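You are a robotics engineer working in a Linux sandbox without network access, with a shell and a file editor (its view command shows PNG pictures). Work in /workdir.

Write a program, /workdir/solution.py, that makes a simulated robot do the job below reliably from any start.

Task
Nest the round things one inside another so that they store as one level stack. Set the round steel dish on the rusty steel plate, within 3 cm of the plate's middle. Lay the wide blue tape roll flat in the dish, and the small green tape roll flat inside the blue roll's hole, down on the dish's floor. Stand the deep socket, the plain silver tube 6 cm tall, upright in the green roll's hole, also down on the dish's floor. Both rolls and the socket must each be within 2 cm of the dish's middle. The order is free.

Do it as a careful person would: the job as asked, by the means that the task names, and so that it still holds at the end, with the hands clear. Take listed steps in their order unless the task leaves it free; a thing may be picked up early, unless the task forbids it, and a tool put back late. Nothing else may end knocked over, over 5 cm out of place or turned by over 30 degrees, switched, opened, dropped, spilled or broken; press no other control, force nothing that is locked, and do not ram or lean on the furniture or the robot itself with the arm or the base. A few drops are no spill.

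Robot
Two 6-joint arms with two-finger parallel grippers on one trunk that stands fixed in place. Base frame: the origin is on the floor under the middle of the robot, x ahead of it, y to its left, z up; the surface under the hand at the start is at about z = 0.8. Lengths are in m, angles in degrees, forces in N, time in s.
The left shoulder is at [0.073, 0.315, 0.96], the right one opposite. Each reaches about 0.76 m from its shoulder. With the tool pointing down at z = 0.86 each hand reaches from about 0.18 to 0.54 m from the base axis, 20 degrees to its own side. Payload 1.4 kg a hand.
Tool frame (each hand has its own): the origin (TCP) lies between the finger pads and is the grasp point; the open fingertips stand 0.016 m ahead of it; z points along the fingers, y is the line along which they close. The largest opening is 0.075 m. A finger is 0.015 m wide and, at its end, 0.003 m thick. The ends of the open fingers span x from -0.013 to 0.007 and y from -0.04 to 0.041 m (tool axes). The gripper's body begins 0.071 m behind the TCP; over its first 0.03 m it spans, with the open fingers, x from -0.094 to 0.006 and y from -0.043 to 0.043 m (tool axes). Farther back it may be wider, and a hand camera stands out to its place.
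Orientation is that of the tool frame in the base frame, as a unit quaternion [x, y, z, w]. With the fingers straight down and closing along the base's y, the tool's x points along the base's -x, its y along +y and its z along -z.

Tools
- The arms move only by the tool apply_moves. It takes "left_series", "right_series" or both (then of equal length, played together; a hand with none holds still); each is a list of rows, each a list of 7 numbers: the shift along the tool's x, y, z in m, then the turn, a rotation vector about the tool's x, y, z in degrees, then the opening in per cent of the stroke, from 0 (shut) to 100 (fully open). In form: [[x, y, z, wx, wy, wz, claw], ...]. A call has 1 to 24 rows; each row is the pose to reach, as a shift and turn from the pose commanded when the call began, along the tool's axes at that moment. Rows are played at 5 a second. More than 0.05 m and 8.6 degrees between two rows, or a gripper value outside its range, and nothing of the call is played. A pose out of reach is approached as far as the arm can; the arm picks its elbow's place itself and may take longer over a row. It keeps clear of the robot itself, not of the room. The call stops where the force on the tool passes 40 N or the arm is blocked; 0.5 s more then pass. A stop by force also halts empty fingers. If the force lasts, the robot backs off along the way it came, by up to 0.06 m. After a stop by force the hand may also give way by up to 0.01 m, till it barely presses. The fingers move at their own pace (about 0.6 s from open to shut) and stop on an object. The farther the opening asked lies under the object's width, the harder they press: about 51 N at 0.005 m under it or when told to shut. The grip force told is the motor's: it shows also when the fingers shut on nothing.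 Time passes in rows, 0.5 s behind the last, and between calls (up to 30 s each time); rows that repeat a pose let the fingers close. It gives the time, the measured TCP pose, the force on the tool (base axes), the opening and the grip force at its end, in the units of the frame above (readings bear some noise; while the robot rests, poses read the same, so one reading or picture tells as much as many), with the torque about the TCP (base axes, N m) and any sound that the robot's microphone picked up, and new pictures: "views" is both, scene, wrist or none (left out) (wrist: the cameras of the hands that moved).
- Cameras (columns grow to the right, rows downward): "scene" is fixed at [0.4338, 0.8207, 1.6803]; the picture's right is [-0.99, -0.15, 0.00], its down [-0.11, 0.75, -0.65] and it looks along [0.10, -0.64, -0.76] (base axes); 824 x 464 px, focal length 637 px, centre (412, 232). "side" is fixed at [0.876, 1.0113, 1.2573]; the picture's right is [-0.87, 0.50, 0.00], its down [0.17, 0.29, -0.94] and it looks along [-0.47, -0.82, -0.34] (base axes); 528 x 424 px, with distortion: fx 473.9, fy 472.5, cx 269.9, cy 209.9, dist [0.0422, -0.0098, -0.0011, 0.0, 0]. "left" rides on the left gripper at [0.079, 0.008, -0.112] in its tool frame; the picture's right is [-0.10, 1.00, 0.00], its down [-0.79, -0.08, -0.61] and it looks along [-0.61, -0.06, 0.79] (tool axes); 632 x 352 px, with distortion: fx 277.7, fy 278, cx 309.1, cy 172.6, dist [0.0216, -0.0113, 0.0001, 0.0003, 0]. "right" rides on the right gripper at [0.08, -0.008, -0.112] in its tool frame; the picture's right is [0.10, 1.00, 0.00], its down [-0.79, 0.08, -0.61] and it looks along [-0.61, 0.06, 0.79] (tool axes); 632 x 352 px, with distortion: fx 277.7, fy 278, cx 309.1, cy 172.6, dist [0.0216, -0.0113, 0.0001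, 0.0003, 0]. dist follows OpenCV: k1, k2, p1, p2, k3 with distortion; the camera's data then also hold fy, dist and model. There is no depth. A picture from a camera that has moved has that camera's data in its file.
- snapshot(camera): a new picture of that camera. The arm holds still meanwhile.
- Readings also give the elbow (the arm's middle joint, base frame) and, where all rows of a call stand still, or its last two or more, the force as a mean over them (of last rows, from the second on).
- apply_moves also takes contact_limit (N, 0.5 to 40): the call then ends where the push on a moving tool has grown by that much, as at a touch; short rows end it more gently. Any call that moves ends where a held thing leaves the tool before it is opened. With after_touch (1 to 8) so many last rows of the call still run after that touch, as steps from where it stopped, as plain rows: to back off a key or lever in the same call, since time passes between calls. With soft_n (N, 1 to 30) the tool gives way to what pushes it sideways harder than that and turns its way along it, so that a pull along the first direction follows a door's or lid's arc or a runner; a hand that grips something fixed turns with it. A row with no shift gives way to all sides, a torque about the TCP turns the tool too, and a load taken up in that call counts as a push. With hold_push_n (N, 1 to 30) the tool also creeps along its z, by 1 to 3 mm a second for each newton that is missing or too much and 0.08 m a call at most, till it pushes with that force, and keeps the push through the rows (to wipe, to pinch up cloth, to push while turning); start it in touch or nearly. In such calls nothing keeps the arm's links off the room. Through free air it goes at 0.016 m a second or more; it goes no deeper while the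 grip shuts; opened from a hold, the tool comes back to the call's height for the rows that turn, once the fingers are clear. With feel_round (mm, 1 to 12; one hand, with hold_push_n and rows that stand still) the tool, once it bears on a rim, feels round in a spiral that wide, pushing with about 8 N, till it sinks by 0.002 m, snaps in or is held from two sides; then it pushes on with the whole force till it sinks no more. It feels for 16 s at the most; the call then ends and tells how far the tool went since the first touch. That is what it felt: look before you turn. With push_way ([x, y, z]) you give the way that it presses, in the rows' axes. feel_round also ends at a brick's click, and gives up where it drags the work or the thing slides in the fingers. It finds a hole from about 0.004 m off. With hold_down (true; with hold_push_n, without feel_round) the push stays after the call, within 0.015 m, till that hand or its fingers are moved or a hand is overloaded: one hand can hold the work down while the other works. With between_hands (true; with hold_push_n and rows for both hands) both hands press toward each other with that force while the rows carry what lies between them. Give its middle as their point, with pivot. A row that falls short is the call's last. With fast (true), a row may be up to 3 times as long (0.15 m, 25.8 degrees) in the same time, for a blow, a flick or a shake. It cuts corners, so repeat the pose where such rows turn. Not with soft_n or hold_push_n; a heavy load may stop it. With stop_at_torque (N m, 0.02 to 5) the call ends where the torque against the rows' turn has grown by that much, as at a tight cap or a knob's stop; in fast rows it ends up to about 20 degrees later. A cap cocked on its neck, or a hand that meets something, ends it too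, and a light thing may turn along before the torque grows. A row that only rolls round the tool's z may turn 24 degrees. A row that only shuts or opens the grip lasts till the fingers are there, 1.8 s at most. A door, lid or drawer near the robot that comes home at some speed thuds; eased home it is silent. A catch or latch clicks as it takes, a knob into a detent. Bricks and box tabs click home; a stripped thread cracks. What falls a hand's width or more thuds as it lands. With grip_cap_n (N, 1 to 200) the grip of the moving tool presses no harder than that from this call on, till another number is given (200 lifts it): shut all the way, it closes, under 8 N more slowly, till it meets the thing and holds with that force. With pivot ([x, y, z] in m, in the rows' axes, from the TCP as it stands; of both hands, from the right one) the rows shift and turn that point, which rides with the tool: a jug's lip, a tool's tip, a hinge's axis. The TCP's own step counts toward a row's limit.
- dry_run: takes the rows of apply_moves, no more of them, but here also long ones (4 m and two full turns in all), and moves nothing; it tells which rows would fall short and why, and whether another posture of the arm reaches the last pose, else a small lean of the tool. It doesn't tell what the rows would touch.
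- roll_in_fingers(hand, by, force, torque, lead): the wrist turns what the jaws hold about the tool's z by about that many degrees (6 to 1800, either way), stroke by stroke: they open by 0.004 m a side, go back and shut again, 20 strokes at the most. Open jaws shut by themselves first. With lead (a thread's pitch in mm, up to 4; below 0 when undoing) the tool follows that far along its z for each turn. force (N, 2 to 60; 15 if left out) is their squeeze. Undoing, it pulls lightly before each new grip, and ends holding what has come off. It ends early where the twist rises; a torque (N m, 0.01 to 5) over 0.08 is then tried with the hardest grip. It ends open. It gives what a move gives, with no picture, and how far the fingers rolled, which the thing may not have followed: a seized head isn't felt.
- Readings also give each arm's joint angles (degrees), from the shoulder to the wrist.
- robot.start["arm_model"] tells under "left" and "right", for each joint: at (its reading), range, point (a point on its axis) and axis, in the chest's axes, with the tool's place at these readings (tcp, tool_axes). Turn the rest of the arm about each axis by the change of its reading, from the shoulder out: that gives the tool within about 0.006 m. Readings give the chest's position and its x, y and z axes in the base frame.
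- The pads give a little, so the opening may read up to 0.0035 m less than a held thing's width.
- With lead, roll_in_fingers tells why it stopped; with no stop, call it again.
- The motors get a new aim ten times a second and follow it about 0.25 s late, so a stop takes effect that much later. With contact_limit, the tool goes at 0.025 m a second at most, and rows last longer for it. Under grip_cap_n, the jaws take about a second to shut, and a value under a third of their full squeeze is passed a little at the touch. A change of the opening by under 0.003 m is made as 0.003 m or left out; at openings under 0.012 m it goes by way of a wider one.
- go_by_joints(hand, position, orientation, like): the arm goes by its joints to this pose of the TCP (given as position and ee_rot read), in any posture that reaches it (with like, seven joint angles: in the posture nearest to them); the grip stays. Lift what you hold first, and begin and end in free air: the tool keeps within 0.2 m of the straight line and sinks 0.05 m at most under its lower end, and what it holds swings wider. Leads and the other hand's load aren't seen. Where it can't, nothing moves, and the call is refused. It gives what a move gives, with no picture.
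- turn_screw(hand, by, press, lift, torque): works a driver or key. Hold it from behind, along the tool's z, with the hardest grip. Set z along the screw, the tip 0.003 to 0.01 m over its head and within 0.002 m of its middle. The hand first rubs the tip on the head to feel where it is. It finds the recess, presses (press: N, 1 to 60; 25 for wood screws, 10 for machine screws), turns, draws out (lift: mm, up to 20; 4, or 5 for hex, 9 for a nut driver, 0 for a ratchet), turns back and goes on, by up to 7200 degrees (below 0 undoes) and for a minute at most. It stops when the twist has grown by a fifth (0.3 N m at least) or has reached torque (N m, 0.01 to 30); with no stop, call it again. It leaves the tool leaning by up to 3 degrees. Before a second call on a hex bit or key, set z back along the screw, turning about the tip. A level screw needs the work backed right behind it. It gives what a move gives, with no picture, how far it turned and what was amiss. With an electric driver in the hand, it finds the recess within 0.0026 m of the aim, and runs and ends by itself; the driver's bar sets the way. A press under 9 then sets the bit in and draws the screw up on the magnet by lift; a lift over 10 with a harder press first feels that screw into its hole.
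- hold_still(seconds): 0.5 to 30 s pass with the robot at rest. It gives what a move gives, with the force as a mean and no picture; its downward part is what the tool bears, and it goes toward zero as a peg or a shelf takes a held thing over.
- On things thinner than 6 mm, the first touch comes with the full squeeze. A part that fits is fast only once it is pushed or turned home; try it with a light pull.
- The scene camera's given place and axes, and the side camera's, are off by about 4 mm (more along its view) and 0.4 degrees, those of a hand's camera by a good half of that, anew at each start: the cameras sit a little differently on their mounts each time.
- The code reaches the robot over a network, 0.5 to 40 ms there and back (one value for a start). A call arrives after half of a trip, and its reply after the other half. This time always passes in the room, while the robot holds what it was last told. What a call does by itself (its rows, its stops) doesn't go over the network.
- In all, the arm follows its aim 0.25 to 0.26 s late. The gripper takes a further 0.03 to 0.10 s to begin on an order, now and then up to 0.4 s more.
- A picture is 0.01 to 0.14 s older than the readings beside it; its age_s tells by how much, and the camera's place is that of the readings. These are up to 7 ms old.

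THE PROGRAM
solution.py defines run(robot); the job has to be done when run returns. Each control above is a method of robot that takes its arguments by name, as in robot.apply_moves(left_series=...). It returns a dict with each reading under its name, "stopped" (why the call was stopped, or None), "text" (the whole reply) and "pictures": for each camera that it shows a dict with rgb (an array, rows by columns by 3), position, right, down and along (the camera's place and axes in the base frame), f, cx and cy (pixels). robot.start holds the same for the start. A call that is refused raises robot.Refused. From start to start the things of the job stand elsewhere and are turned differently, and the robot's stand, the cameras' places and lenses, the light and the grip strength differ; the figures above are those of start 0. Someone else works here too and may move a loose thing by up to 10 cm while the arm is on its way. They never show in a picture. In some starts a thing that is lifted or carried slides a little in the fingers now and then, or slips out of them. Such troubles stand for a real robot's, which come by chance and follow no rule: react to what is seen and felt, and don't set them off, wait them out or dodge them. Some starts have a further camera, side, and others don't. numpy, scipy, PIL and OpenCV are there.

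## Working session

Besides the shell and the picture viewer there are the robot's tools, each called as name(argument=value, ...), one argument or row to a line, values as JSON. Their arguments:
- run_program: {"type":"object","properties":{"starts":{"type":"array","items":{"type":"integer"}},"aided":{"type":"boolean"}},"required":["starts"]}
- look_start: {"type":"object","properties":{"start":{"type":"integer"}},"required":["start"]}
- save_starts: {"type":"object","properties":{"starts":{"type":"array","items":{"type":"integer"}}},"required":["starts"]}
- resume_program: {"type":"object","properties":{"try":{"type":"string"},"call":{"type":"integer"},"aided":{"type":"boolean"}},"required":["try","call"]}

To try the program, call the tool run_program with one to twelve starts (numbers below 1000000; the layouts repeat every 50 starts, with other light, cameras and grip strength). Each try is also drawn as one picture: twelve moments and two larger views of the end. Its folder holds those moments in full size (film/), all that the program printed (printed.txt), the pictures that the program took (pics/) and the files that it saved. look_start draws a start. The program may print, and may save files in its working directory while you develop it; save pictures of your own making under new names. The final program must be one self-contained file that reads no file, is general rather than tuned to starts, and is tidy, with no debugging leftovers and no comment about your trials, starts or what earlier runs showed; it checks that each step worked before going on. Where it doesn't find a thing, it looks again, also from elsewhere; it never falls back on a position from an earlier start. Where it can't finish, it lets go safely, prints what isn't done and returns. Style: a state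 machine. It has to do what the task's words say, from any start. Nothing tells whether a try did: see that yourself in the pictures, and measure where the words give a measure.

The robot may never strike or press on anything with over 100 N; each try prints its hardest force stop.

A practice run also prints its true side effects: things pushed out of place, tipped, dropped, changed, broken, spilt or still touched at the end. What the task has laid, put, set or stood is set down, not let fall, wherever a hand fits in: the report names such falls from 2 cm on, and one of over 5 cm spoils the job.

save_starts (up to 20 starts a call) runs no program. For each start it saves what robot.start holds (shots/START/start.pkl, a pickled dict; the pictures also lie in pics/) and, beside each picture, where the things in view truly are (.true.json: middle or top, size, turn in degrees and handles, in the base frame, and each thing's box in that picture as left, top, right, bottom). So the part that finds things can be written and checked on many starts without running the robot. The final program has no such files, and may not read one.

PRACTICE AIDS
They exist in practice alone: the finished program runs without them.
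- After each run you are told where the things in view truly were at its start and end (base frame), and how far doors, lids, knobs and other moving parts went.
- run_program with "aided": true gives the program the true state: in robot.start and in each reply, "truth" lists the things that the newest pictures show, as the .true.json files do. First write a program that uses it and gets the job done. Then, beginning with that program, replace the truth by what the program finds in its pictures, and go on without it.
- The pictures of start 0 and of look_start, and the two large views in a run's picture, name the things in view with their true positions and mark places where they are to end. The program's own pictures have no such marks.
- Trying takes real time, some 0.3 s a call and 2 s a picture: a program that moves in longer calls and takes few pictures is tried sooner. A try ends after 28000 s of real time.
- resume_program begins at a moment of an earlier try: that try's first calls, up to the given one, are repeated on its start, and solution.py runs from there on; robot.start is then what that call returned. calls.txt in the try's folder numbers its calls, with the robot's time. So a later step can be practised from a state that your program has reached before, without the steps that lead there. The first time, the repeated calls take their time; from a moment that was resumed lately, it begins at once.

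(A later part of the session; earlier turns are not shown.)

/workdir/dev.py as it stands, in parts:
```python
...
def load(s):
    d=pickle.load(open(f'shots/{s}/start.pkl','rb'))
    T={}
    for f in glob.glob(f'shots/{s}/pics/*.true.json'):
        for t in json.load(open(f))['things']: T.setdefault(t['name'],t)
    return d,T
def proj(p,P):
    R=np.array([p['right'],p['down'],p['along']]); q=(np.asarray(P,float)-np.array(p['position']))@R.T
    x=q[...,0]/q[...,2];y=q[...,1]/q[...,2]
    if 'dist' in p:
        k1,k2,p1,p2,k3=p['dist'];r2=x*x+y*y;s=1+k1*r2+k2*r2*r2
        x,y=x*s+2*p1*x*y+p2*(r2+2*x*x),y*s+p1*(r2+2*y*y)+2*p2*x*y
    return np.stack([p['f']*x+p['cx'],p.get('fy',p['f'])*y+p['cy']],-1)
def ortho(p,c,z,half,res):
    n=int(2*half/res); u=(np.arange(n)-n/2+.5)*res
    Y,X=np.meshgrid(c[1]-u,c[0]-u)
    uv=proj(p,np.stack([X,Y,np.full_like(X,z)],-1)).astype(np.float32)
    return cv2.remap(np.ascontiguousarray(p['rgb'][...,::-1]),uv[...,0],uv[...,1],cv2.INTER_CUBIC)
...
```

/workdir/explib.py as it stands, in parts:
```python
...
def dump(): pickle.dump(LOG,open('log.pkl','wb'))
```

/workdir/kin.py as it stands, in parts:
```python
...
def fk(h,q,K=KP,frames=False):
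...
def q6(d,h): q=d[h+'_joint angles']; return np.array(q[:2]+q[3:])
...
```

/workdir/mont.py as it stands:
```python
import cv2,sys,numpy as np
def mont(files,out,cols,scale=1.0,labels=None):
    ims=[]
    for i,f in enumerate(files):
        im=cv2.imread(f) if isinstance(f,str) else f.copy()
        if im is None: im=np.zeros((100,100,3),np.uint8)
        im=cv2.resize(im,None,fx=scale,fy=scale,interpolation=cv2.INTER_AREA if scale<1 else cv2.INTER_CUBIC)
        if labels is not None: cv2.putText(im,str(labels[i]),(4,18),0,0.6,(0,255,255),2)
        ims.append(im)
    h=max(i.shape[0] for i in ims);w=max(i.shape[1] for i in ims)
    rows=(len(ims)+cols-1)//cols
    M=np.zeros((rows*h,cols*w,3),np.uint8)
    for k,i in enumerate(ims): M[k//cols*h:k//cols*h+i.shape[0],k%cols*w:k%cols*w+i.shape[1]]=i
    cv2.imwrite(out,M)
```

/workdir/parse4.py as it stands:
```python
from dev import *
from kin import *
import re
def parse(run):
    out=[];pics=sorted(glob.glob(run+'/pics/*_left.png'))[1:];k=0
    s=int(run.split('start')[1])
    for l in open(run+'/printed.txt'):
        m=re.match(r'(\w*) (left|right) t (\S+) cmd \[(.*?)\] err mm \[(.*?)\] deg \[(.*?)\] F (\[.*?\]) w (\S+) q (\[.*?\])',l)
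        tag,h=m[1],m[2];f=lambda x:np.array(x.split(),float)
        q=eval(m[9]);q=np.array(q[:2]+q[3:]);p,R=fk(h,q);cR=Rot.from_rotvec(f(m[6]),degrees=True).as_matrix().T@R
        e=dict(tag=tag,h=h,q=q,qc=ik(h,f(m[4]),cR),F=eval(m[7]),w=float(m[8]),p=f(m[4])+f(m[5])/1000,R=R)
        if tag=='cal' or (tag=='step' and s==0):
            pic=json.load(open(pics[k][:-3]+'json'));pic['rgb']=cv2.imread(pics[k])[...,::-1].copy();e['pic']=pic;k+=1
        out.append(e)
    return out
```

View /workdir/v/a.png

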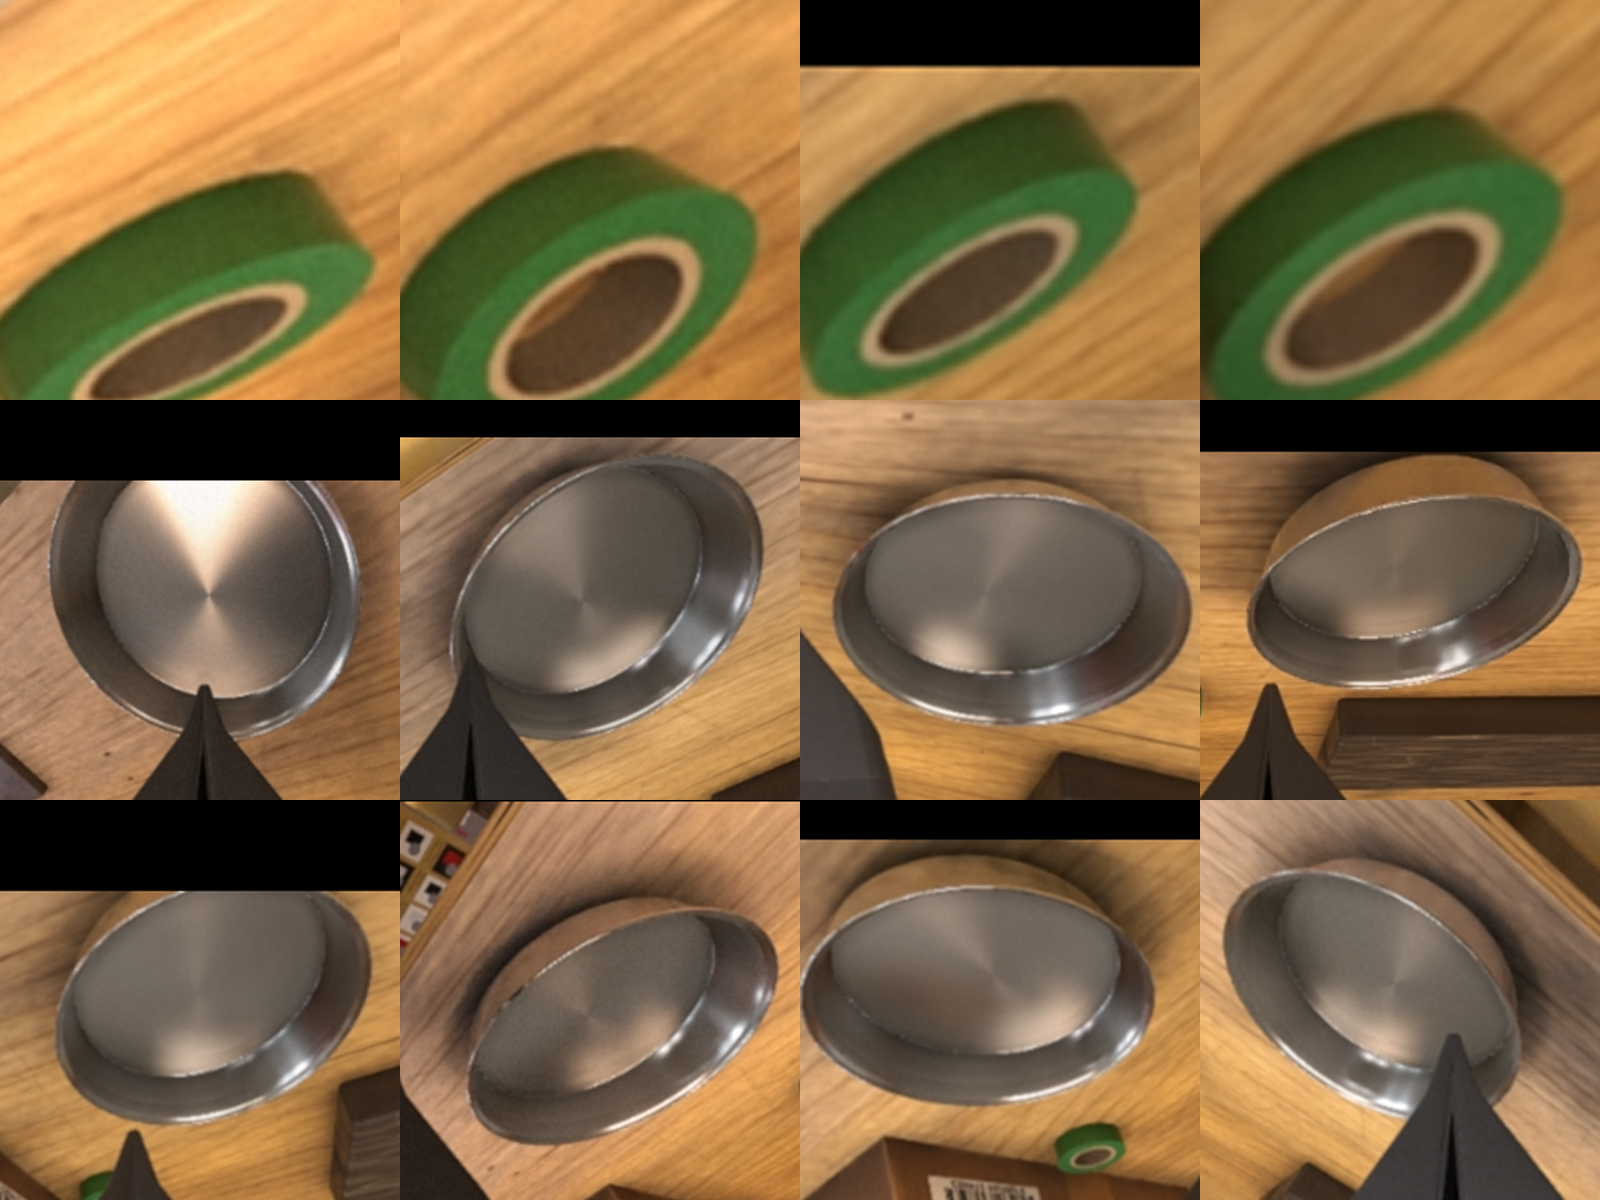

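```bash
cd /workdir; cat > cal1.py <<'E'
from parse4 import *
from scipy.optimize import least_squares
np.set_printoptions(precision=2,suppress=True,linewidth=170)
def Kd(p): return np.array([[p['f'],0,p['cx']],[0,p['fy'],p['cy']],[0,0,1]]),np.array(p['dist'],float)
def camR(p): return np.array([p['right'],p['down'],p['along']]).T
def feats(p,so):
    res=0.0008;c=[so[0]-0.1,0.12];half=0.5
    n=int(2*half/res); u=(np.arange(n)-n/2+.5)*res
    Y,X=np.meshgrid(c[1]-u,c[0]-u);P=np.stack([X,Y,np.full_like(X,.8)],-1)
    q=(P-p['position'])@camR(p)
    uv=proj(p,P).astype(np.float32)
    m=(q[...,2]>0.03)&(np.abs(q[...,0]/q[...,2])<1.2)&(np.abs(q[...,1]/q[...,2])<.7)&(uv[...,0]>4)&(uv[...,0]<627)&(uv[...,1]>4)&(uv[...,1]<255)
    m&=~((np.abs(uv[...,0]-303)<(uv[...,1]-115)*0.6))
    m&=(X>so[0]-0.36)&~((X>so[0]-0.12)&(Y<so[1]+0.06))&(np.linalg.norm(q,axis=-1)<0.5)
    g=cv2.remap(p['rgb'][...,1].copy(),uv[...,0],uv[...,1],cv2.INTER_CUBIC)
    g=cv2.createCLAHE(3,(16,16)).apply(g)
    k,d=cv2.SIFT_create(3000,contrastThreshold=0.01,edgeThreshold=15).detectAndCompute(g,m.astype(np.uint8))
    if len(k)<5: return None
    xy=np.array([x.pt for x in k]);W=np.c_[c[0]-(xy[:,1]-n/2+.5)*res,c[1]-(xy[:,0]-n/2+.5)*res,np.full(len(k),.8)]
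    return W,d,cv2.undistortPoints(proj(p,W)[:,None],*Kd(p))[:,0]
def anchors(p,T):
    im=p['rgb'].astype(float);R,G,B=im.transpose(2,0,1);S=R+G+B+30;out=[]
    for n,ch,r,z in[('insulating tape',(G-np.maximum(R,B))/S,.019,.819),('masking tape',(B-np.maximum(R,G))/S,.041,.825)]:
        m=(cv2.GaussianBlur(ch,(0,0),.6)>0.05).astype(np.uint8);cs,hi=cv2.findContours(m,cv2.RETR_CCOMP,cv2.CHAIN_APPROX_NONE)
        c=np.r_[T[n]['centre'][:2],z];uv=proj(p,c)
        for k,cn in enumerate(cs):
            if hi[0][k][3]>=0 and cv2.contourArea(cn)>60 and np.linalg.norm(cn[:,0].mean(0)-uv)<45:
                out.append((c,r,cv2.undistortPoints(cn[::max(1,len(cn)//20)].astype(float),*Kd(p))[:,0]))
    return out
if __name__=='__main__':
  for s in(0,3,4,13):
    d,T=load(s);so=T['deep socket']['centre'];D=[e for e in parse(f'runs/004_start{s}') if 'pic' in e]
    F=[feats(e['pic'],so) for e in D];M=[]
    for i in range(len(D)):
        for j in range(i):
            if F[i] is None or F[j] is None or (j>22 and i-j>2): continue
            mm=cv2.BFMatcher().knnMatch(F[i][1],F[j][1],2);a=np.array([(m.queryIdx,m.trainIdx) for m,n in mm if m.distance<.8*n.distance]).reshape(-1,2)
            a=a[np.linalg.norm(F[i][0][a[:,0]]-F[j][0][a[:,1]],axis=1)<0.06]
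            for n,r in[('steel parts dish',.12),('insulating tape',.06),('steel plate',.11),('masking tape',.09)]:
                a=a[np.linalg.norm(F[i][0][a[:,0],:2]-T[n]['centre'][:2],axis=1)>r]
            if len(a)<12: continue
            H,inl=cv2.findHomography(F[i][0][a[:,0],:2],F[j][0][a[:,1],:2],cv2.RANSAC,0.0012)
            if H is None or inl.sum()<12: continue
            a=a[inl[:,0]>0];a=a[np.random.permutation(len(a))[:30]];M.append((i,j,F[i][2][a[:,0]],F[j][2][a[:,1]]))
    A=[anchors(e['pic'],T) for e in D]
    print(s,len(M),sum(map(len,A)))
    pickle.dump((D,M,A),open(f'v/cal{s}.pkl','wb'))
E
timeout 500 python3 cal1.py
cat > cal2.py <<'E'
from cal1 import *
from scipy.sparse import lil_matrix
def back(R,c,x,z):
    v=np.c_[x,np.ones(len(x))]@R.T;t=(z-c[2])/v[:,2];return c[:2]+v[:,:2]*t[:,None],t
OUT={}
for s in(0,3,4,13):
    D,M,A=pickle.load(open(f'v/cal{s}.pkl','rb'));n=len(D)
    def poses(x):
        o=[]
        for i,e in enumerate(D):
            dR=Rot.from_rotvec(x[6*i+3:6*i+6],degrees=True).as_matrix();o.append((dR@camR(e['pic']),e['p']+x[6*i:6*i+3]/1000+dR@(e['pic']['position']-e['p'])))
        return o
    def res(x,sp=False):
        P=poses(x);o=[];I=[]
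        for i,j,a,b in M:
            w,t=back(*P[i],a,.8);q=(np.c_[w,np.full(len(w),.8)]-P[j][1])@P[j][0];o.append(((q[:,:2]/q[:,2:]-b)*277).ravel());I.append((i,j))
        for i in range(n):
            for c,r,pts in A[i]:
                w,t=back(*P[i],pts,c[2]);dd=np.linalg.norm(w-c[:2],axis=1);o.append((dd-dd.mean())/t*277*.5);I.append((i,))
            o.append(x[6*i:6*i+6]/[15,15,15,8,8,8]);I.append((i,))
        if sp:
            S=lil_matrix((sum(map(len,o)),6*n));k=0
            for r,ii in zip(o,I):
                for i in ii:S[k:k+len(r),6*i:6*i+6]=1
                k+=len(r)
            return S
        return np.concatenate(o)
    x=np.zeros(6*n);S=res(x,True)
    from scipy.optimize._numdiff import approx_derivative
    for it in range(14):
        r=res(x);J=approx_derivative(res,x,'2-point',abs_step=1e-3,sparsity=S).toarray();w=1/(1+(r/max(0.7,20*.5**it))**2)
        H=J.T@(J*w[:,None]);x=x-np.linalg.solve(H,J.T@(w*r))
    sd=np.sqrt(np.diag(np.linalg.inv(H))).reshape(-1,6)*.5
    print(s,'median res',np.median(np.abs(r)))
    X=x.reshape(-1,6);OUT[s]=[(e['q'],e['qc'],e['p'],e['R'],X[i],sd[i]) for i,e in enumerate(D)]
    for i,e in enumerate(D):
        if sd[i,3:].max()<.3 and (s==0 and i%2==0 or i<8): print(e['q'],'base',X[i],'tool',e['R'].T@X[i,:3],e['R'].T@X[i,3:],sd[i,[0,3]])
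pickle.dump(OUT,open('v/calout.pkl','wb'))
E
timeout 500 python3 cal2.py
```

```text
0 782 4
3 215 17
4 150 5
13 186 6
0 median res 0.16396593414332888
[12.  14.8 92.3 52.5 73.4 14.6] base [ 2.95  0.32 -1.88  2.44 -2.07 -1.71] tool [-2.35  1.11  2.37] [-1.8  -1.21  2.91] [0.48 0.03]
[ 33.2 -15.6 123.   44.7  68.1 -27.7] base [ 4.95 -4.49 -0.35  1.64 -3.09 -1.11] tool [-4.88  2.9   3.54] [-2.25  0.43  2.87] [0.53 0.03]
[ 12.2  26.   64.3  57.7 105.1  35.5] base [-0.08 -1.22  3.31  2.68 -0.84 -1.64] tool [-1.29 -1.48 -2.93] [-0.64 -1.68  2.7 ] [0.65 0.07]
[ -6.7  16.4 100.6  53.8  75.2 -18.5] base [ 3.05 -0.3  -1.13  2.31 -1.22 -2.41] tool [-2.71  0.67  1.71] [-1.89 -0.15  3.01] [0.56 0.02]
[30.  30.7 81.6 61.4 75.2  1.6] base [ 4.33 -2.9  -3.46  1.55 -2.61 -2.4 ] tool [-4.81  0.55  3.96] [-2.34 -0.82  2.96] [0.45 0.03]
[ 1.7 20.9 96.4 28.9 91.1  9.5] base [ 1.22  0.01  1.89  2.7  -0.67 -1.39] tool [-2.05 -0.27 -0.89] [-1.36 -0.88  2.65] [0.47 0.02]
[  3.5   8.5  91.1  55.7  92.3 -23. ] base [ 3.4  -0.07  2.8   2.32 -0.97 -1.51] tool [-3.85  1.83 -1.12] [-1.76 -0.25  2.33] [0.54 0.03]
[11.1 31.1 85.2 35.5 70.8  6.9] base [ 3.65 -0.2  -1.48  2.63 -2.01 -1.26] tool [-2.65  1.16  2.68] [-1.94 -0.8   2.85] [0.4  0.02]
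[ 57.8  26.7  65.7  71.5 110.5   4.5] base [ 1.97 -7.63  1.95  1.57 -2.38 -2.23] tool [-7.55 -2.92 -0.65] [-2.03 -1.13  2.77] [0.54 0.04]
[22.7 21.3 79.6 51.2 87.1 10.1] base [ 3.14 -1.73  0.88  2.44 -2.05 -1.47] tool [-3.45 -0.96  0.91] [-1.83 -1.15  2.77] [0.44 0.03]
[45.4 28.2 68.9 78.5 82.2 18.9] base [ 5.31 -3.03 -4.01  1.17 -2.73 -2.34] tool [-5.99  0.32  4.19] [-2.2  -1.52  2.67] [0.52 0.04]
[15.  24.4 67.1 70.6 84.4 -4. ] base [ 3.97 -3.06  0.7   2.21 -1.85 -2.16] tool [-4.74 -1.52  0.94] [-1.88 -0.8   2.96] [0.47 0.04]
[ 21.3 -40.1 132.4  48.5  94.7  32.9] base [ 2.26  1.73  2.41  2.5  -2.   -0.94] tool [-3.6   0.65 -0.74] [-0.85 -1.94  2.57] [0.65 0.03]
[ 38.2  24.5  68.8  66.8 105.1 -11.4] base [ 2.88 -6.28  2.86  1.97 -1.92 -1.98] tool [-7.19 -1.5  -1.4 ] [-2.06 -0.62  2.62] [0.47 0.04]
[-6.4  7.  95.2 41.5 99.6  4.6] base [ 0.05 -0.22  3.75  2.57 -0.11 -1.38] tool [-2.25  0.1  -3.  ] [-1.16 -0.92  2.51] [0.58 0.03]
[ 18.7  12.4 109.2  33.   89.9   0.3] base [ 3.59 -0.79  2.09  2.32 -1.73 -1.68] tool [-4.2   0.38 -0.32] [-1.76 -0.9   2.7 ] [0.48 0.02]
[ 19.2  13.  109.2  33.1  90.6   0.7] base [ 3.67 -0.29  1.66  2.31 -1.74 -1.56] tool [-3.93  0.88 -0.01] [-1.83 -0.93  2.56] [0.48 0.02]
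[ 19.6  13.5 108.8  33.6  90.8   1.1] base [ 3.56 -0.24  1.79  2.28 -1.72 -1.62] tool [-3.88  0.89 -0.22] [-1.81 -0.92  2.58] [0.48 0.02]
[ 20.4  14.2 108.2  34.3  91.6   2. ] base [ 3.59 -0.5   1.67  2.27 -1.73 -1.67] tool [-3.93  0.65 -0.11] [-1.82 -0.96  2.58] [0.48 0.02]
[ 20.1  14.2 108.1  34.4  91.5   1.8] base [ 3.07 -1.93  1.71  2.33 -1.75 -1.9 ] tool [-3.91 -0.88 -0.19] [-1.78 -0.97  2.82] [0.48 0.02]
[ 19.6  14.2 108.2  33.7  91.2   1.1] base [ 3.15 -2.04  1.47  2.4  -1.71 -1.85] tool [-3.92 -0.95  0.12] [-1.83 -0.9   2.82] [0.48 0.02]
[ 19.   13.8 108.9  33.2  90.6   0.6] base [ 2.9  -1.91  1.27  2.43 -1.7  -1.8 ] tool [-3.58 -0.9   0.21] [-1.86 -0.86  2.8 ] [0.48 0.02]
[ 18.4  13.5 109.1  33.1  90.3   0.1] base [ 3.1  -1.83  1.59  2.42 -1.68 -1.83] tool [-3.86 -0.76 -0.01] [-1.82 -0.85  2.83] [0.48 0.02]
[ 17.9  12.7 109.9  32.3  89.6  -0.6] base [ 3.2  -1.78  1.5   2.46 -1.67 -1.76] tool [-3.89 -0.67  0.17] [-1.85 -0.8   2.81] [0.48 0.02]
[ 18.6  12.8 109.5  33.1  90.1   0.1] base [ 3.72  0.09  1.79  2.38 -1.7  -1.54] tool [-3.93  1.26 -0.17] [-1.9  -0.86  2.56] [0.48 0.02]
[ 19.7  13.5 108.9  33.6  90.9   1.1] base [ 3.54 -0.28  1.75  2.29 -1.72 -1.64] tool [-3.86  0.86 -0.19] [-1.82 -0.92  2.6 ] [0.48 0.02]
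[ 17.8  12.7 110.2  32.   89.6  -0.6] base [ 3.15 -1.6   1.26  2.46 -1.69 -1.75] tool [-3.7  -0.52  0.34] [-1.86 -0.82  2.8 ] [0.48 0.02]
3 median res 0.21308043225924259
[ 25.2   9.6 109.9  25.1  89.3 -21.7] base [-1.79  3.13 -1.62 -1.14 -0.43  2.97] tool [ 3.87  0.68 -0.42] [-1.29 -0.46 -2.91] [0.27 0.03]
[29.3 22.1 84.1 70.2 86.8 20.7] base [-1.39  1.62 -2.52  0.6  -1.32  2.8 ] tool [1.71 1.57 2.34] [-0.9  -1.41 -2.67] [0.24 0.03]
[ 20.7  12.8 111.5  24.3 111.4  49.9] base [-1.21 -1.13 -0.07 -1.36 -1.4   2.39] tool [ 1.39 -0.31 -0.84] [ 0.21 -0.94 -2.92] [0.24 0.03]
[ 47.   20.6  69.5  69.4 103.6  31.3] base [-1.93  0.69 -1.9  -1.   -1.04  3.  ] tool [2.64 0.22 0.89] [-0.57 -1.22 -3.04] [0.29 0.04]
[ 26.4  -7.9 106.3  65.6  91.9 -16.1] base [-1.71  1.58 -2.   -0.2  -1.26  2.96] tool [ 2.76 -0.16  1.33] [-1.45 -0.76 -2.78] [0.33 0.04]
[48.6  5.7 93.5 59.9 92.6 37.8] base [-1.46  0.85 -2.48 -0.57 -0.61  2.98] tool [2.25 0.98 1.72] [-0.47 -1.26 -2.79] [0.25 0.04]
[-26.8  -3.  125.5  40.4  71.9  14.9] base [-2.04  2.25 -2.22 -0.15  0.07  2.96] tool [0.51 3.62 0.88] [-0.55 -0.94 -2.76] [0.44 0.03]
[ 40.8  14.7 104.2  31.5 105.5  18.3] base [-1.62  1.25 -1.33 -1.44 -0.89  2.74] tool [2.35 0.63 0.12] [-0.59 -1.1  -2.97] [0.19 0.02]
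4 median res 0.24138483732265148
[ 41.2  28.6  80.   59.9  74.  -25.3] base [-2.65 10.61  2.6   0.52  2.76  3.7 ] tool [ 9.55  0.8  -5.89] [ 1.13  0.85 -4.43] [0.56 0.07]
[  1.  -12.8 110.3  50.5  77.3 -39. ] base [-6.59  2.92 -1.05 -2.88  1.67  2.82] tool [ 6.16 -2.22 -3.18] [ 1.21 -0.05 -4.2 ] [0.88 0.06]
[ 16.   15.5  79.9  74.8  90.5 -37.6] base [-5.26  3.67  2.13 -1.51  1.2   3.68] tool [ 5.73 -1.76 -3.11] [ 1.37 -0.08 -3.92] [0.7  0.08]
[ 25.8  49.8  51.1  69.8  97.2 -15.2] base [-4.38  5.68  1.69 -1.22  1.16  3.46] tool [ 6.77  1.81 -2.28] [ 1.24  0.67 -3.58] [0.45 0.05]
[ 27.9 -10.2 130.4  42.9  93.  -30.5] base [-4.58  6.32  1.08 -1.42  1.55  3.42] tool [ 7.33 -0.14 -2.89] [ 1.24  0.32 -3.81] [0.83 0.06]
[19.1 11.  93.8 59.1 99.6 14.5] base [-4.87  1.33  1.66 -1.86  0.9   2.94] tool [ 4.2   1.26 -3.01] [ 0.92  1.07 -3.3 ] [0.7  0.04]
[ 15.9   5.7 105.   48.   81.2  -7. ] base [-5.29  4.32  2.09 -1.59  2.07  3.03] tool [ 5.29  1.39 -4.59] [ 0.97  0.88 -3.78] [0.68 0.04]
[ -0.8  30.   68.9  77.  101.8 -23.8] base [-2.97 -1.79  2.82 -1.78  0.07  3.5 ] tool [ 2.1  -2.12 -3.32] [ 1.73  0.14 -3.52] [0.75 0.05]
13 median res 0.20116145995966692
[ 16.2  21.2  74.4  71.9 102.8   8.5] base [-0.67  0.05  0.32 -0.83 -0.2   2.41] tool [ 0.58  0.05 -0.47] [ 0.18  0.17 -2.54] [0.53 0.04]
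[11.4 14.7 97.3 40.9 94.1 -7.3] base [-1.23  0.82  0.55 -1.26  0.2   2.16] tool [ 1.04  0.51 -1.07] [ 0.17  0.1  -2.5 ] [0.48 0.03]
[ 39.2  32.8  60.1  75.1  75.7 -18.1] base [-0.1   1.91 -1.52  0.56  0.54  2.65] tool [2.01 1.1  0.84] [-0.57  0.3  -2.68] [0.44 0.05]
[-10.3  20.7 101.   40.7  73.9 -21. ] base [-0.74  2.44  1.92 -1.26  0.43  2.53] tool [ 0.4   1.89 -2.54] [ 0.27 -0.26 -2.83] [0.57 0.02]
[ -7.2  11.1 100.2  30.9  86.6 -37.4] base [-1.49  2.3   0.31 -2.09 -0.05  2.1 ] tool [ 2.06  1.45 -1.12] [ 0.3  -0.19 -2.95] [0.63 0.04]
[  8.4 -14.3 131.7  44.   72.2 -16.1] base [-0.52  2.85  0.98 -0.65  0.58  2.56] tool [ 1.17  1.99 -2.01] [-0.22 -0.31 -2.68] [0.55 0.03]
[ 47.   10.7  99.2  35.  111.    3.2] base [-0.83  2.75 -2.1  -0.99  0.4   1.89] tool [3.25 1.28 0.67] [-0.31  0.32 -2.13] [0.44 0.06]
[  2.5  20.5 107.3  13.9  75.4 -36.6] base [-1.59  2.98  0.62 -1.7   0.67  2.03] tool [ 2.22  1.37 -2.24] [ 0.02 -0.13 -2.73] [0.47 0.03]/workdir/cal1.py:11: RuntimeWarning: overflow encountered in cast
  uv=proj(p,P).astype(np.float32)
```

```bash
cd /workdir; cat > cal3.py <<'E'
from cal1 import *
OUT=pickle.load(open('v/calout.pkl','rb'))
def jac(q):
    p,R,F=fk('left',q,frames=True);return p,R,F,np.array([np.r_[np.cross(a,p-o)*1000*np.pi/180,a] for o,a in F]).T
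def grav(p,R,F):
    pts=[(F[1][0]+F[2][0])/2,(F[2][0]+F[3][0])/2,F[4][0],p+R@[-.044,0,-.1]];m=[1.2,1.,.4,.8];first=[1,2,3,5]
    return np.array([sum(a@np.cross(x-o,[0,0,-9.8*mm]) for x,mm,f in zip(pts,m,first) if j<=f) for j,(o,a) in enumerate(F)])
for name,use in[('tool',(0,)),('tool+base',(0,1)),('+joint',(0,1,2)),('+sag',(0,1,2,3)),('+lash',(0,1,2,3,4))]:
  for s,L in OUT.items():
    A=[];b=[];W=[]
    for q,qc,p,R,x,sd in L:
        if sd[3:].max()>.25: continue
        p,R,F,J=jac(q);Z=np.zeros((3,3));t=np.block([[R,Z],[Z,R]])
        g=np.zeros((6,4));g[0,0]=g[1,1]=1;g[:3,2]=np.cross([0,0,1],p-[.5,.1,0])*17.45;g[5,2]=1;g[:3,3]=(p-[.5,.1,.8])*10
        blocks=[t,g,J,J*grav(p,R,F),J*np.clip((qc-q)/.15,-1,1)*[1,1,1,1,1,1]]
        A.append(np.hstack([blocks[k] for k in use]));b.append(x);W.append([1,1,1,6,6,6])
    pri=[[5,5,5,4,4,4],[2,2,.4,.5],[.4]*6,[.1,.1,.1,.3,.3,.3],[.2]*6];pri=np.concatenate([pri[k] for k in use])
    A=np.vstack(A);b=np.concatenate(b);W=np.concatenate(W)*1.5
    x=np.linalg.lstsq(np.vstack([A*W[:,None],np.diag(1/pri)]),np.r_[b*W,0*pri],rcond=None)[0]
    print(name,s,'rms',(A@x-b).reshape(-1,6).std(0), x if name in('tool','+lash') else '')
E
timeout 100 python3 cal3.py
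```

```text
tool 0 rms [1.26 1.27 1.28 0.43 0.38 0.18] [-3.95  0.08  0.31 -1.8  -0.83  2.72]
tool 3 rms [0.83 1.13 1.03 0.49 0.22 0.32] [ 2.41  1.09  1.16 -0.93 -0.92 -2.82]
tool 4 rms [2.2  2.67 1.25 0.54 0.29 0.26] [ 6.41  0.29 -3.2   1.16  0.4  -3.75]
tool 13 rms [0.97 0.91 1.65 0.35 0.16 0.13] [ 0.99  0.98 -0.45 -0.13 -0.01 -2.65]
tool+base 0 rms [0.58 1.12 0.96 0.43 0.38 0.17] 
tool+base 3 rms [0.57 1.05 0.93 0.5  0.22 0.32] 
tool+base 4 rms [1.22 1.37 1.17 0.54 0.29 0.26] 
tool+base 13 rms [0.46 0.85 1.32 0.36 0.13 0.13] 
+joint 0 rms [0.41 0.81 0.45 0.15 0.1  0.14] 
+joint 3 rms [0.54 0.7  0.38 0.18 0.15 0.16] 
+joint 4 rms [0.8  0.6  0.78 0.24 0.19 0.14] 
+joint 13 rms [0.43 0.61 1.3  0.33 0.14 0.13] 
+sag 0 rms [0.36 0.82 0.45 0.15 0.07 0.13] 
+sag 3 rms [0.38 0.68 0.36 0.18 0.08 0.15] 
+sag 4 rms [0.59 0.61 0.67 0.22 0.11 0.13] 
+sag 13 rms [0.4  0.59 1.29 0.31 0.12 0.13] 
+lash 0 rms [0.32 0.52 0.42 0.14 0.06 0.08] [-3.53  2.94 -0.19 -0.02 -0.16  1.98 -2.81 -2.17  0.15 -0.    0.91 -0.26  0.17 -1.    2.15 -0.03 -0.    0.04  0.01  0.15  0.38  0.   -0.15 -0.04 -0.02 -0.02 -0.08 -0.05]
+lash 3 rms [0.41 0.55 0.36 0.16 0.07 0.1 ] [ 2.06 -0.9   1.93 -0.27 -0.04 -2.96 -3.61  1.5  -0.07 -0.29  0.12 -0.36 -0.1  -1.02  0.84  0.03 -0.    0.01  0.07  0.35  0.37 -0.   -0.07  0.02 -0.02 -0.04 -0.09 -0.09]
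+lash 4 rms [0.54 0.57 0.7  0.19 0.09 0.12] [ 1.4  -2.46 -4.57 -0.01 -0.52 -3.46  3.57  1.57 -0.37 -0.52 -0.61 -0.52  0.09  0.89 -0.9   0.05 -0.    0.05  0.08  0.48  0.43  0.   -0.06 -0.01 -0.07 -0.12 -0.08 -0.02]
+lash 13 rms [0.48 0.58 1.26 0.3  0.12 0.12] [-0.18 -1.26 -1.66 -0.2  -0.22 -2.47 -0.2   1.25 -0.1   0.01 -0.26 -0.19  0.2  -0.08 -0.09  0.03  0.    0.07 -0.05  0.22  0.11 -0.   -0.03 -0.05 -0.07 -0.1   0.01 -0.02]
```

```bash
cd /workdir
python3 - <<'E'
from dev import *
from kin import *
def planeview(p,o,ex,ey,half,res):
    n=int(2*half/res);u=(np.arange(n)-n/2+.5)*res;A,B=np.meshgrid(u,u)
    uv=proj(p,o+A[...,None]*ex+B[...,None]*ey).astype(np.float32)
    im=cv2.remap(np.ascontiguousarray(p['rgb'][...,::-1]),uv[...,0],uv[...,1],cv2.INTER_CUBIC)
    im=(255*(im/255.)**.6).astype(np.uint8)
    for k in np.arange(-half,half+1e-6,0.05):
        for m in np.arange(-half,half+1e-6,0.05): cv2.drawMarker(im,(int(n/2+k/res),int(n/2+m/res)),(0,255,0),0,7)
    return im
ims=[]
for s,c in[(9,'side'),(10,'side')]:
    d,T=load(s);p,R=fk('left',q6(d,'left'))
    ims.append(planeview(d['pictures'][c],p+R@[-.05,0,-.15],R[:,0],R[:,2],.2,.0007))
d,T=load(1);p,R=fk('left',q6(d,'left'))
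ims.append(planeview(d['pictures']['scene'],p+R@[-.09,0,-.15],R[:,1],R[:,2],.2,.0007))
mont(ims,'v/a.png',3,1)
A=[];B=[]
for s in range(40):
    d,T=load(s); c=np.array(T['deep socket']['centre'])
    A.append(ortho(d['pictures']['scene'],c+[-.05,0,0],.8,0.6,0.002).astype(np.float32))
    B.append(ortho(d['pictures']['scene'],c+[-.05,0,0],1.01,0.6,0.002).astype(np.float32))
def av(A):
    A=np.array(A);A[A.sum(-1)==0]=np.nan;im=np.nan_to_num(np.nanmedian(A,0)).astype(np.uint8)
    for k in range(0,601,50):
        for m in range(25,601,50): cv2.drawMarker(im,(k,m),(0,255,0),0,5)
    return im
mont([av(A),av(B)],'v/b.png',2,1.4)
E
```

```text
(no output)
```

View /workdir/v/a.png

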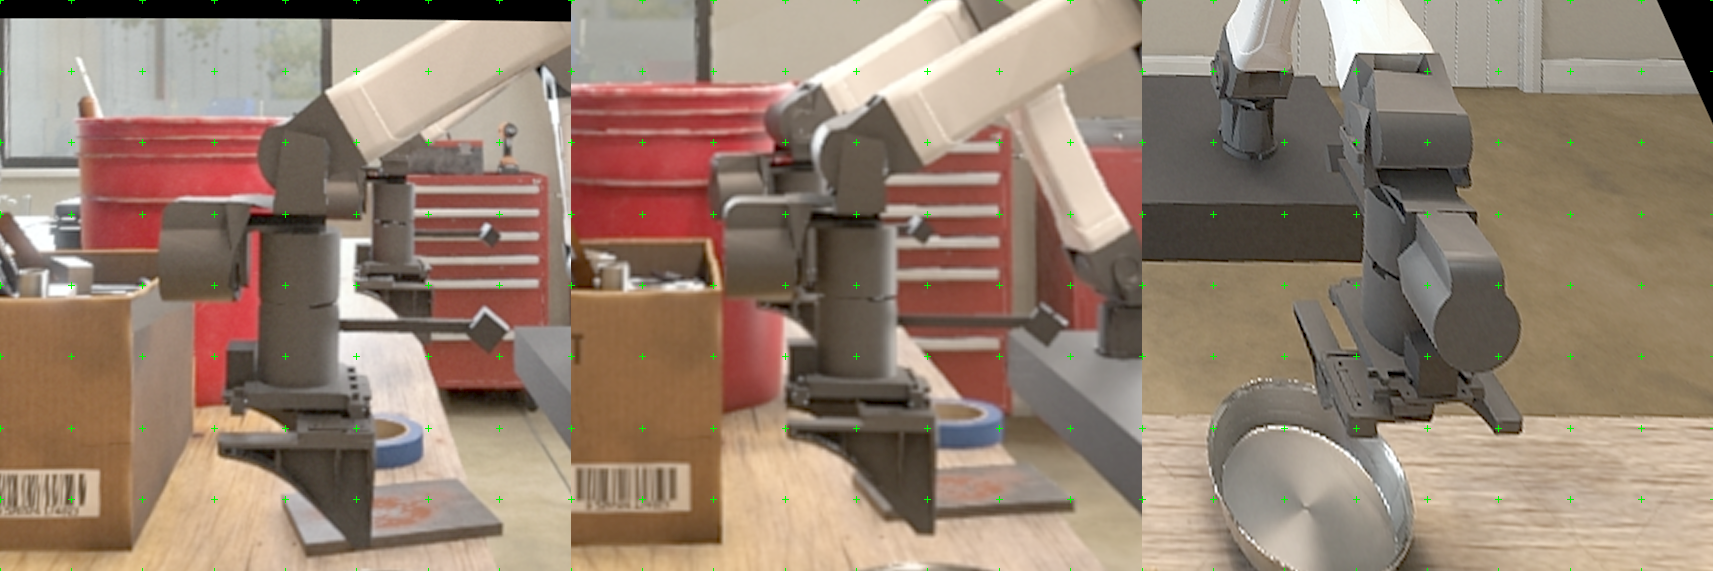

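View /workdir/v/b.png

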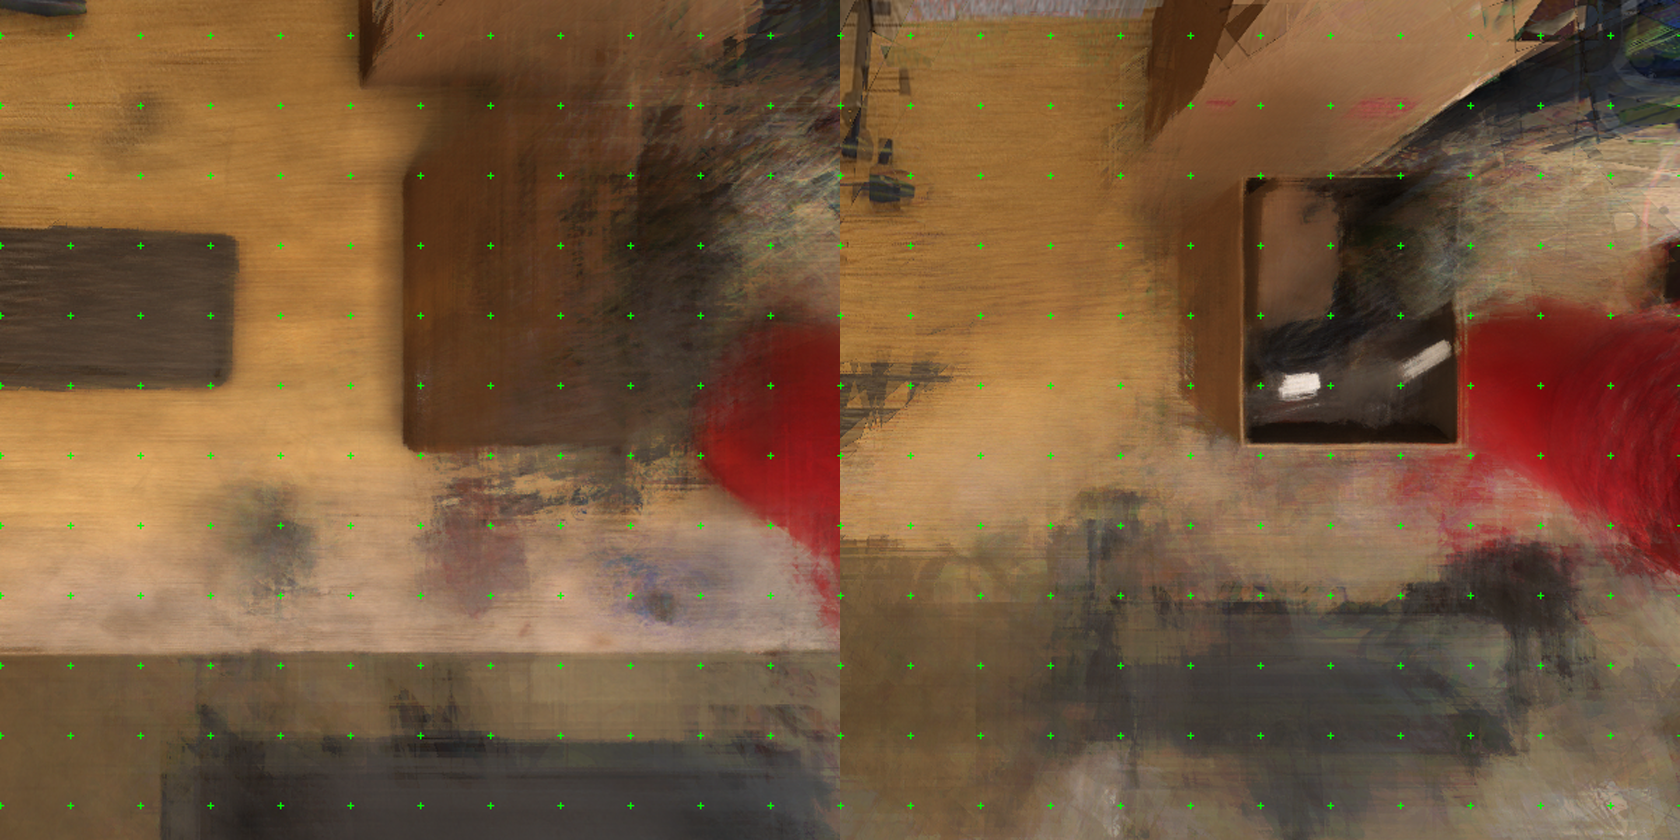

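```bash
cd /workdir
python3 - <<'E'
from cal1 import *
OUT=pickle.load(open('v/calout.pkl','rb'))
def true_pic(e,x):
    p=dict(e['pic']);dR=Rot.from_rotvec(x[3:],degrees=True).as_matrix()
    for k in('right','down','along'):p[k]=dR@p[k]
    p['position']=e['p']+x[:3]/1000+dR@(np.array(p['position'])-e['p']);return p
def grid(im,res,step,n):
    for k in np.arange(-20,21)*step:
        for m in np.arange(-20,21)*step: cv2.drawMarker(im,(int(n/2+k/res),int(n/2+m/res)),(0,255,255),0,3)
    return im
ims=[];TP={}
for s in(0,3,4,13):
    D,M,A=pickle.load(open(f'v/cal{s}.pkl','rb'));TP[s]=[true_pic(e,o[4]) for e,o in zip(D,OUT[s]) if o[5][3:].max()<.25]
pickle.dump(TP,open('v/tp.pkl','wb'))
def avg(s,name,z,half,res):
    d,T=load(s);c=np.array(T[name]['centre']);A=[]
    for p in TP[s][:22]:
        v=c-p['position'];uv=proj(p,c)
        if v@p['along']>0 and 40<uv[0]<590 and 10<uv[1]<200 and not(abs(uv[0]-303)<(uv[1]-90)*.6) and np.linalg.norm(v)<.42:
            A.append(ortho(p,c,z,half,res).astype(np.float32))
    A=np.array(A);A[A.sum(-1)==0]=np.nan;print(name,len(A));im=np.nan_to_num(np.nanmedian(A,0)).astype(np.uint8)
    return grid(im,res,.01,len(im))
ims=[avg(3,'steel parts dish',.842,.09,.0004),avg(3,'steel parts dish',.814,.09,.0004),avg(3,'insulating tape',.819,.045,.0002)]
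L=pickle.load(open('runs/003_start1/log.pkl','rb'))
d,T=load(1);p=L[-1][4]['pictures']['right'];ims.append(grid(ortho(p,np.array(T['masking tape']['centre'])+[.008,.003,0],.825,.0675,.0003),.0003,.01,450))
for e,h in[(L[3],'left'),(L[1],'left')]:
    d=e[4];p=d['pictures'][h];P,R=fk(h,q6(d,h));n=450;res=.0003;u=(np.arange(n)-n/2+.5)*res;A,B=np.meshgrid(u,u)
    uv=proj(p,P+np.stack([0*A+.006,A,-B-.02],-1)@R.T).astype(np.float32)
    im=cv2.remap(np.ascontiguousarray(p['rgb'][...,::-1]),uv[...,0],uv[...,1],cv2.INTER_CUBIC);ims.append(grid((255*(im/255.)**.6).astype(np.uint8),res,.01,n))
mont(ims,'v/a.png',3,1.3)
E
```

```text
steel parts dish 5
steel parts dish 5
insulating tape 3
```

View /workdir/v/a.png

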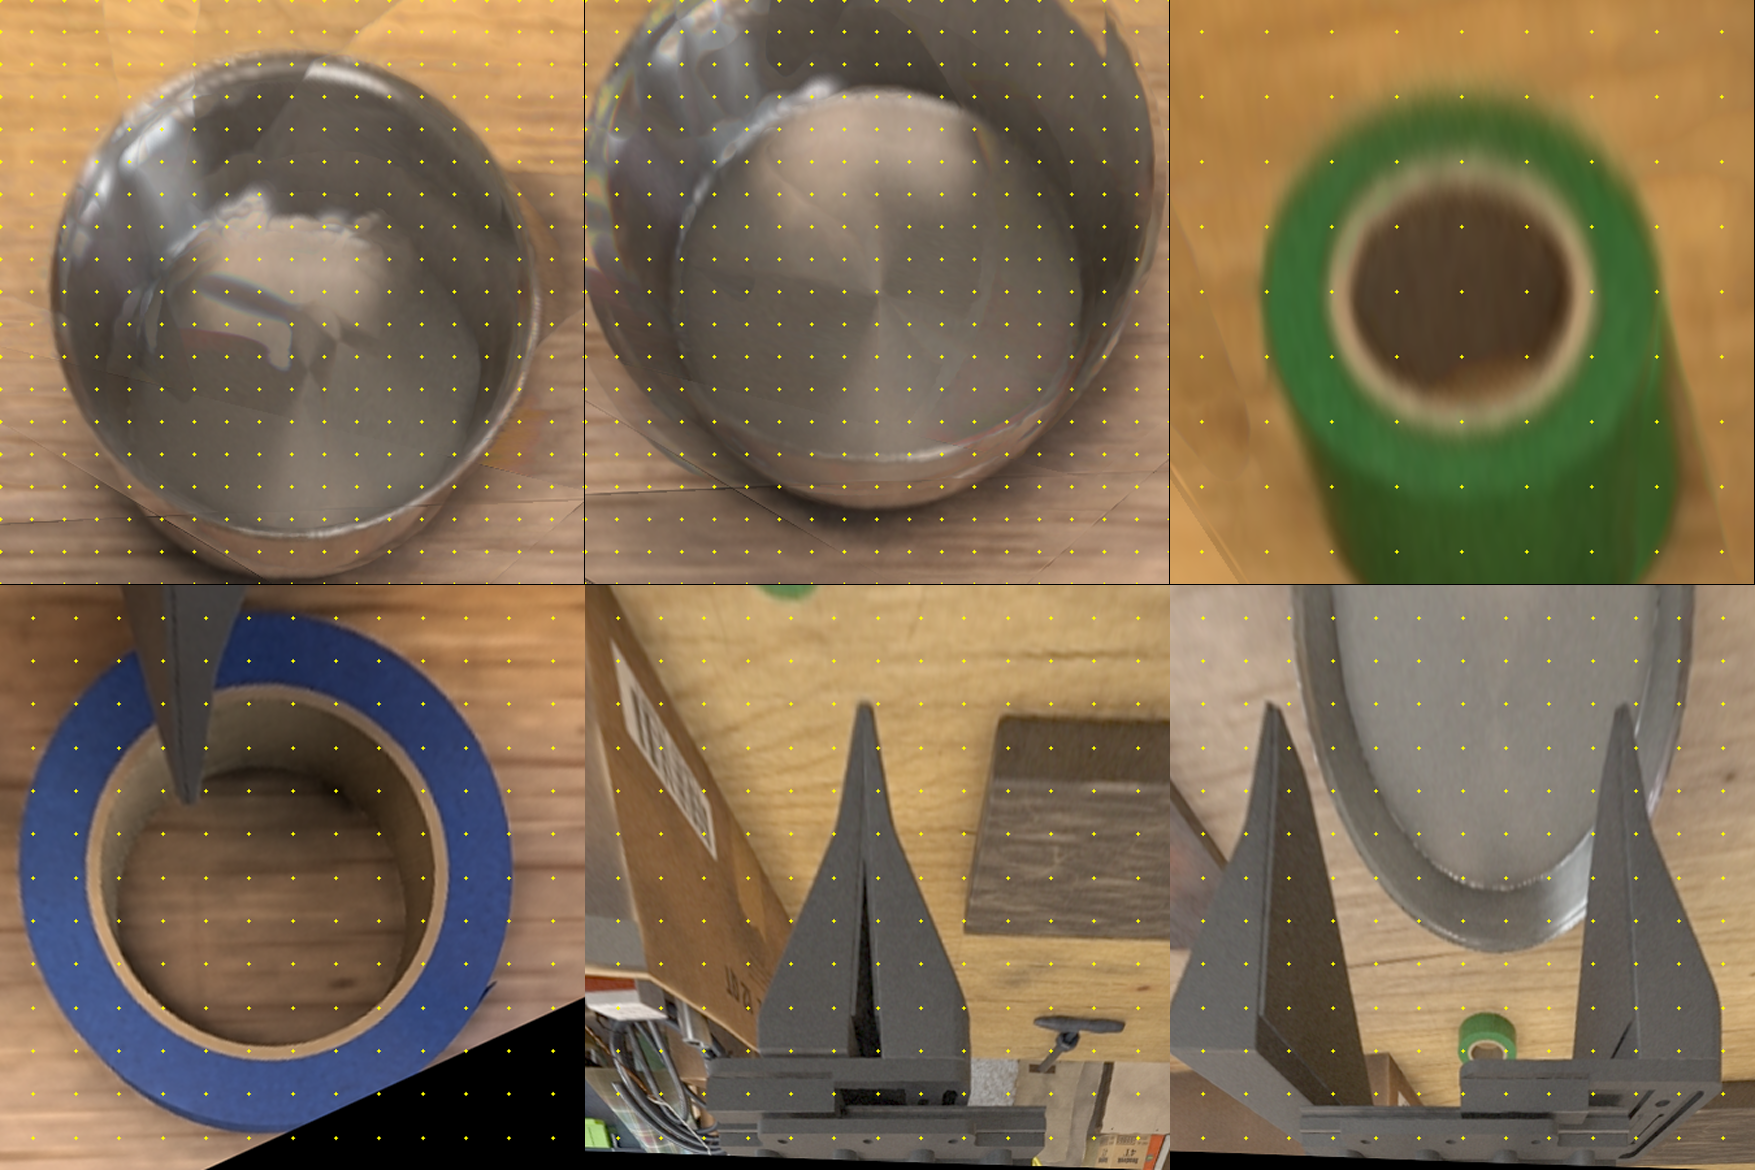

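```bash
cd /workdir
python3 - <<'E'
from dev import *
from kin import *
np.set_printoptions(precision=4,suppress=True,linewidth=170)
out=[]
for h in('left','right'):
    A=[];ims=[]
    for s in range(40):
        d,T=load(s);p=d['pictures'][h];P=np.array(d[h+'_position']);R=Rot.from_quat(d[h+'_ee_rot']).as_matrix()
        A.append(np.r_[R.T@(p['position']-P),R.T@p['along'],p['f'],p['cx'],p['cy'],d[h+'_width']])
        n=500;res=.0003;u=(np.arange(n)-n/2+.5)*res;a,b=np.meshgrid(u,u[60:400])
        uv=proj(p,P+np.stack([0*a+.006,a,-b-.02],-1)@R.T).astype(np.float32)
        im=cv2.remap(np.ascontiguousarray(p['rgb'][...,::-1]),uv[...,0],uv[...,1],cv2.INTER_CUBIC);ims.append((255*(im/255.)**.6))
    A=np.array(A);print(A.mean(0),A.std(0))
    im=np.median(ims,0).astype(np.uint8);im2=np.mean(ims,0).astype(np.uint8)
    for i in(im,im2):
        for k in np.arange(-7,8)*.01:
            for m in np.arange(-7,8)*.01: cv2.drawMarker(i,(int(round(n/2-.5+k/res)),int(round(n/2-.5-60+m/res))),(0,255,255),0,3)
    out+=[im,im2]
mont(out,'v/a.png',2,1.8)
print([s for s in range(40) if 'side' not in load(s)[0]['pictures']])
E
```

```text
[  0.0797   0.0078  -0.1122  -0.609   -0.06     0.7909 277.7    309.1    172.6      0.075 ] [0.0009 0.001  0.0002 0.0007 0.001  0.0005 0.     0.     0.     0.0001]
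[  0.0795  -0.0077  -0.1123  -0.6092   0.0593   0.7908 277.7    309.1    172.6      0.075 ] [0.0003 0.0004 0.0002 0.0009 0.0011 0.0007 0.     0.     0.     0.0001]
[]
```

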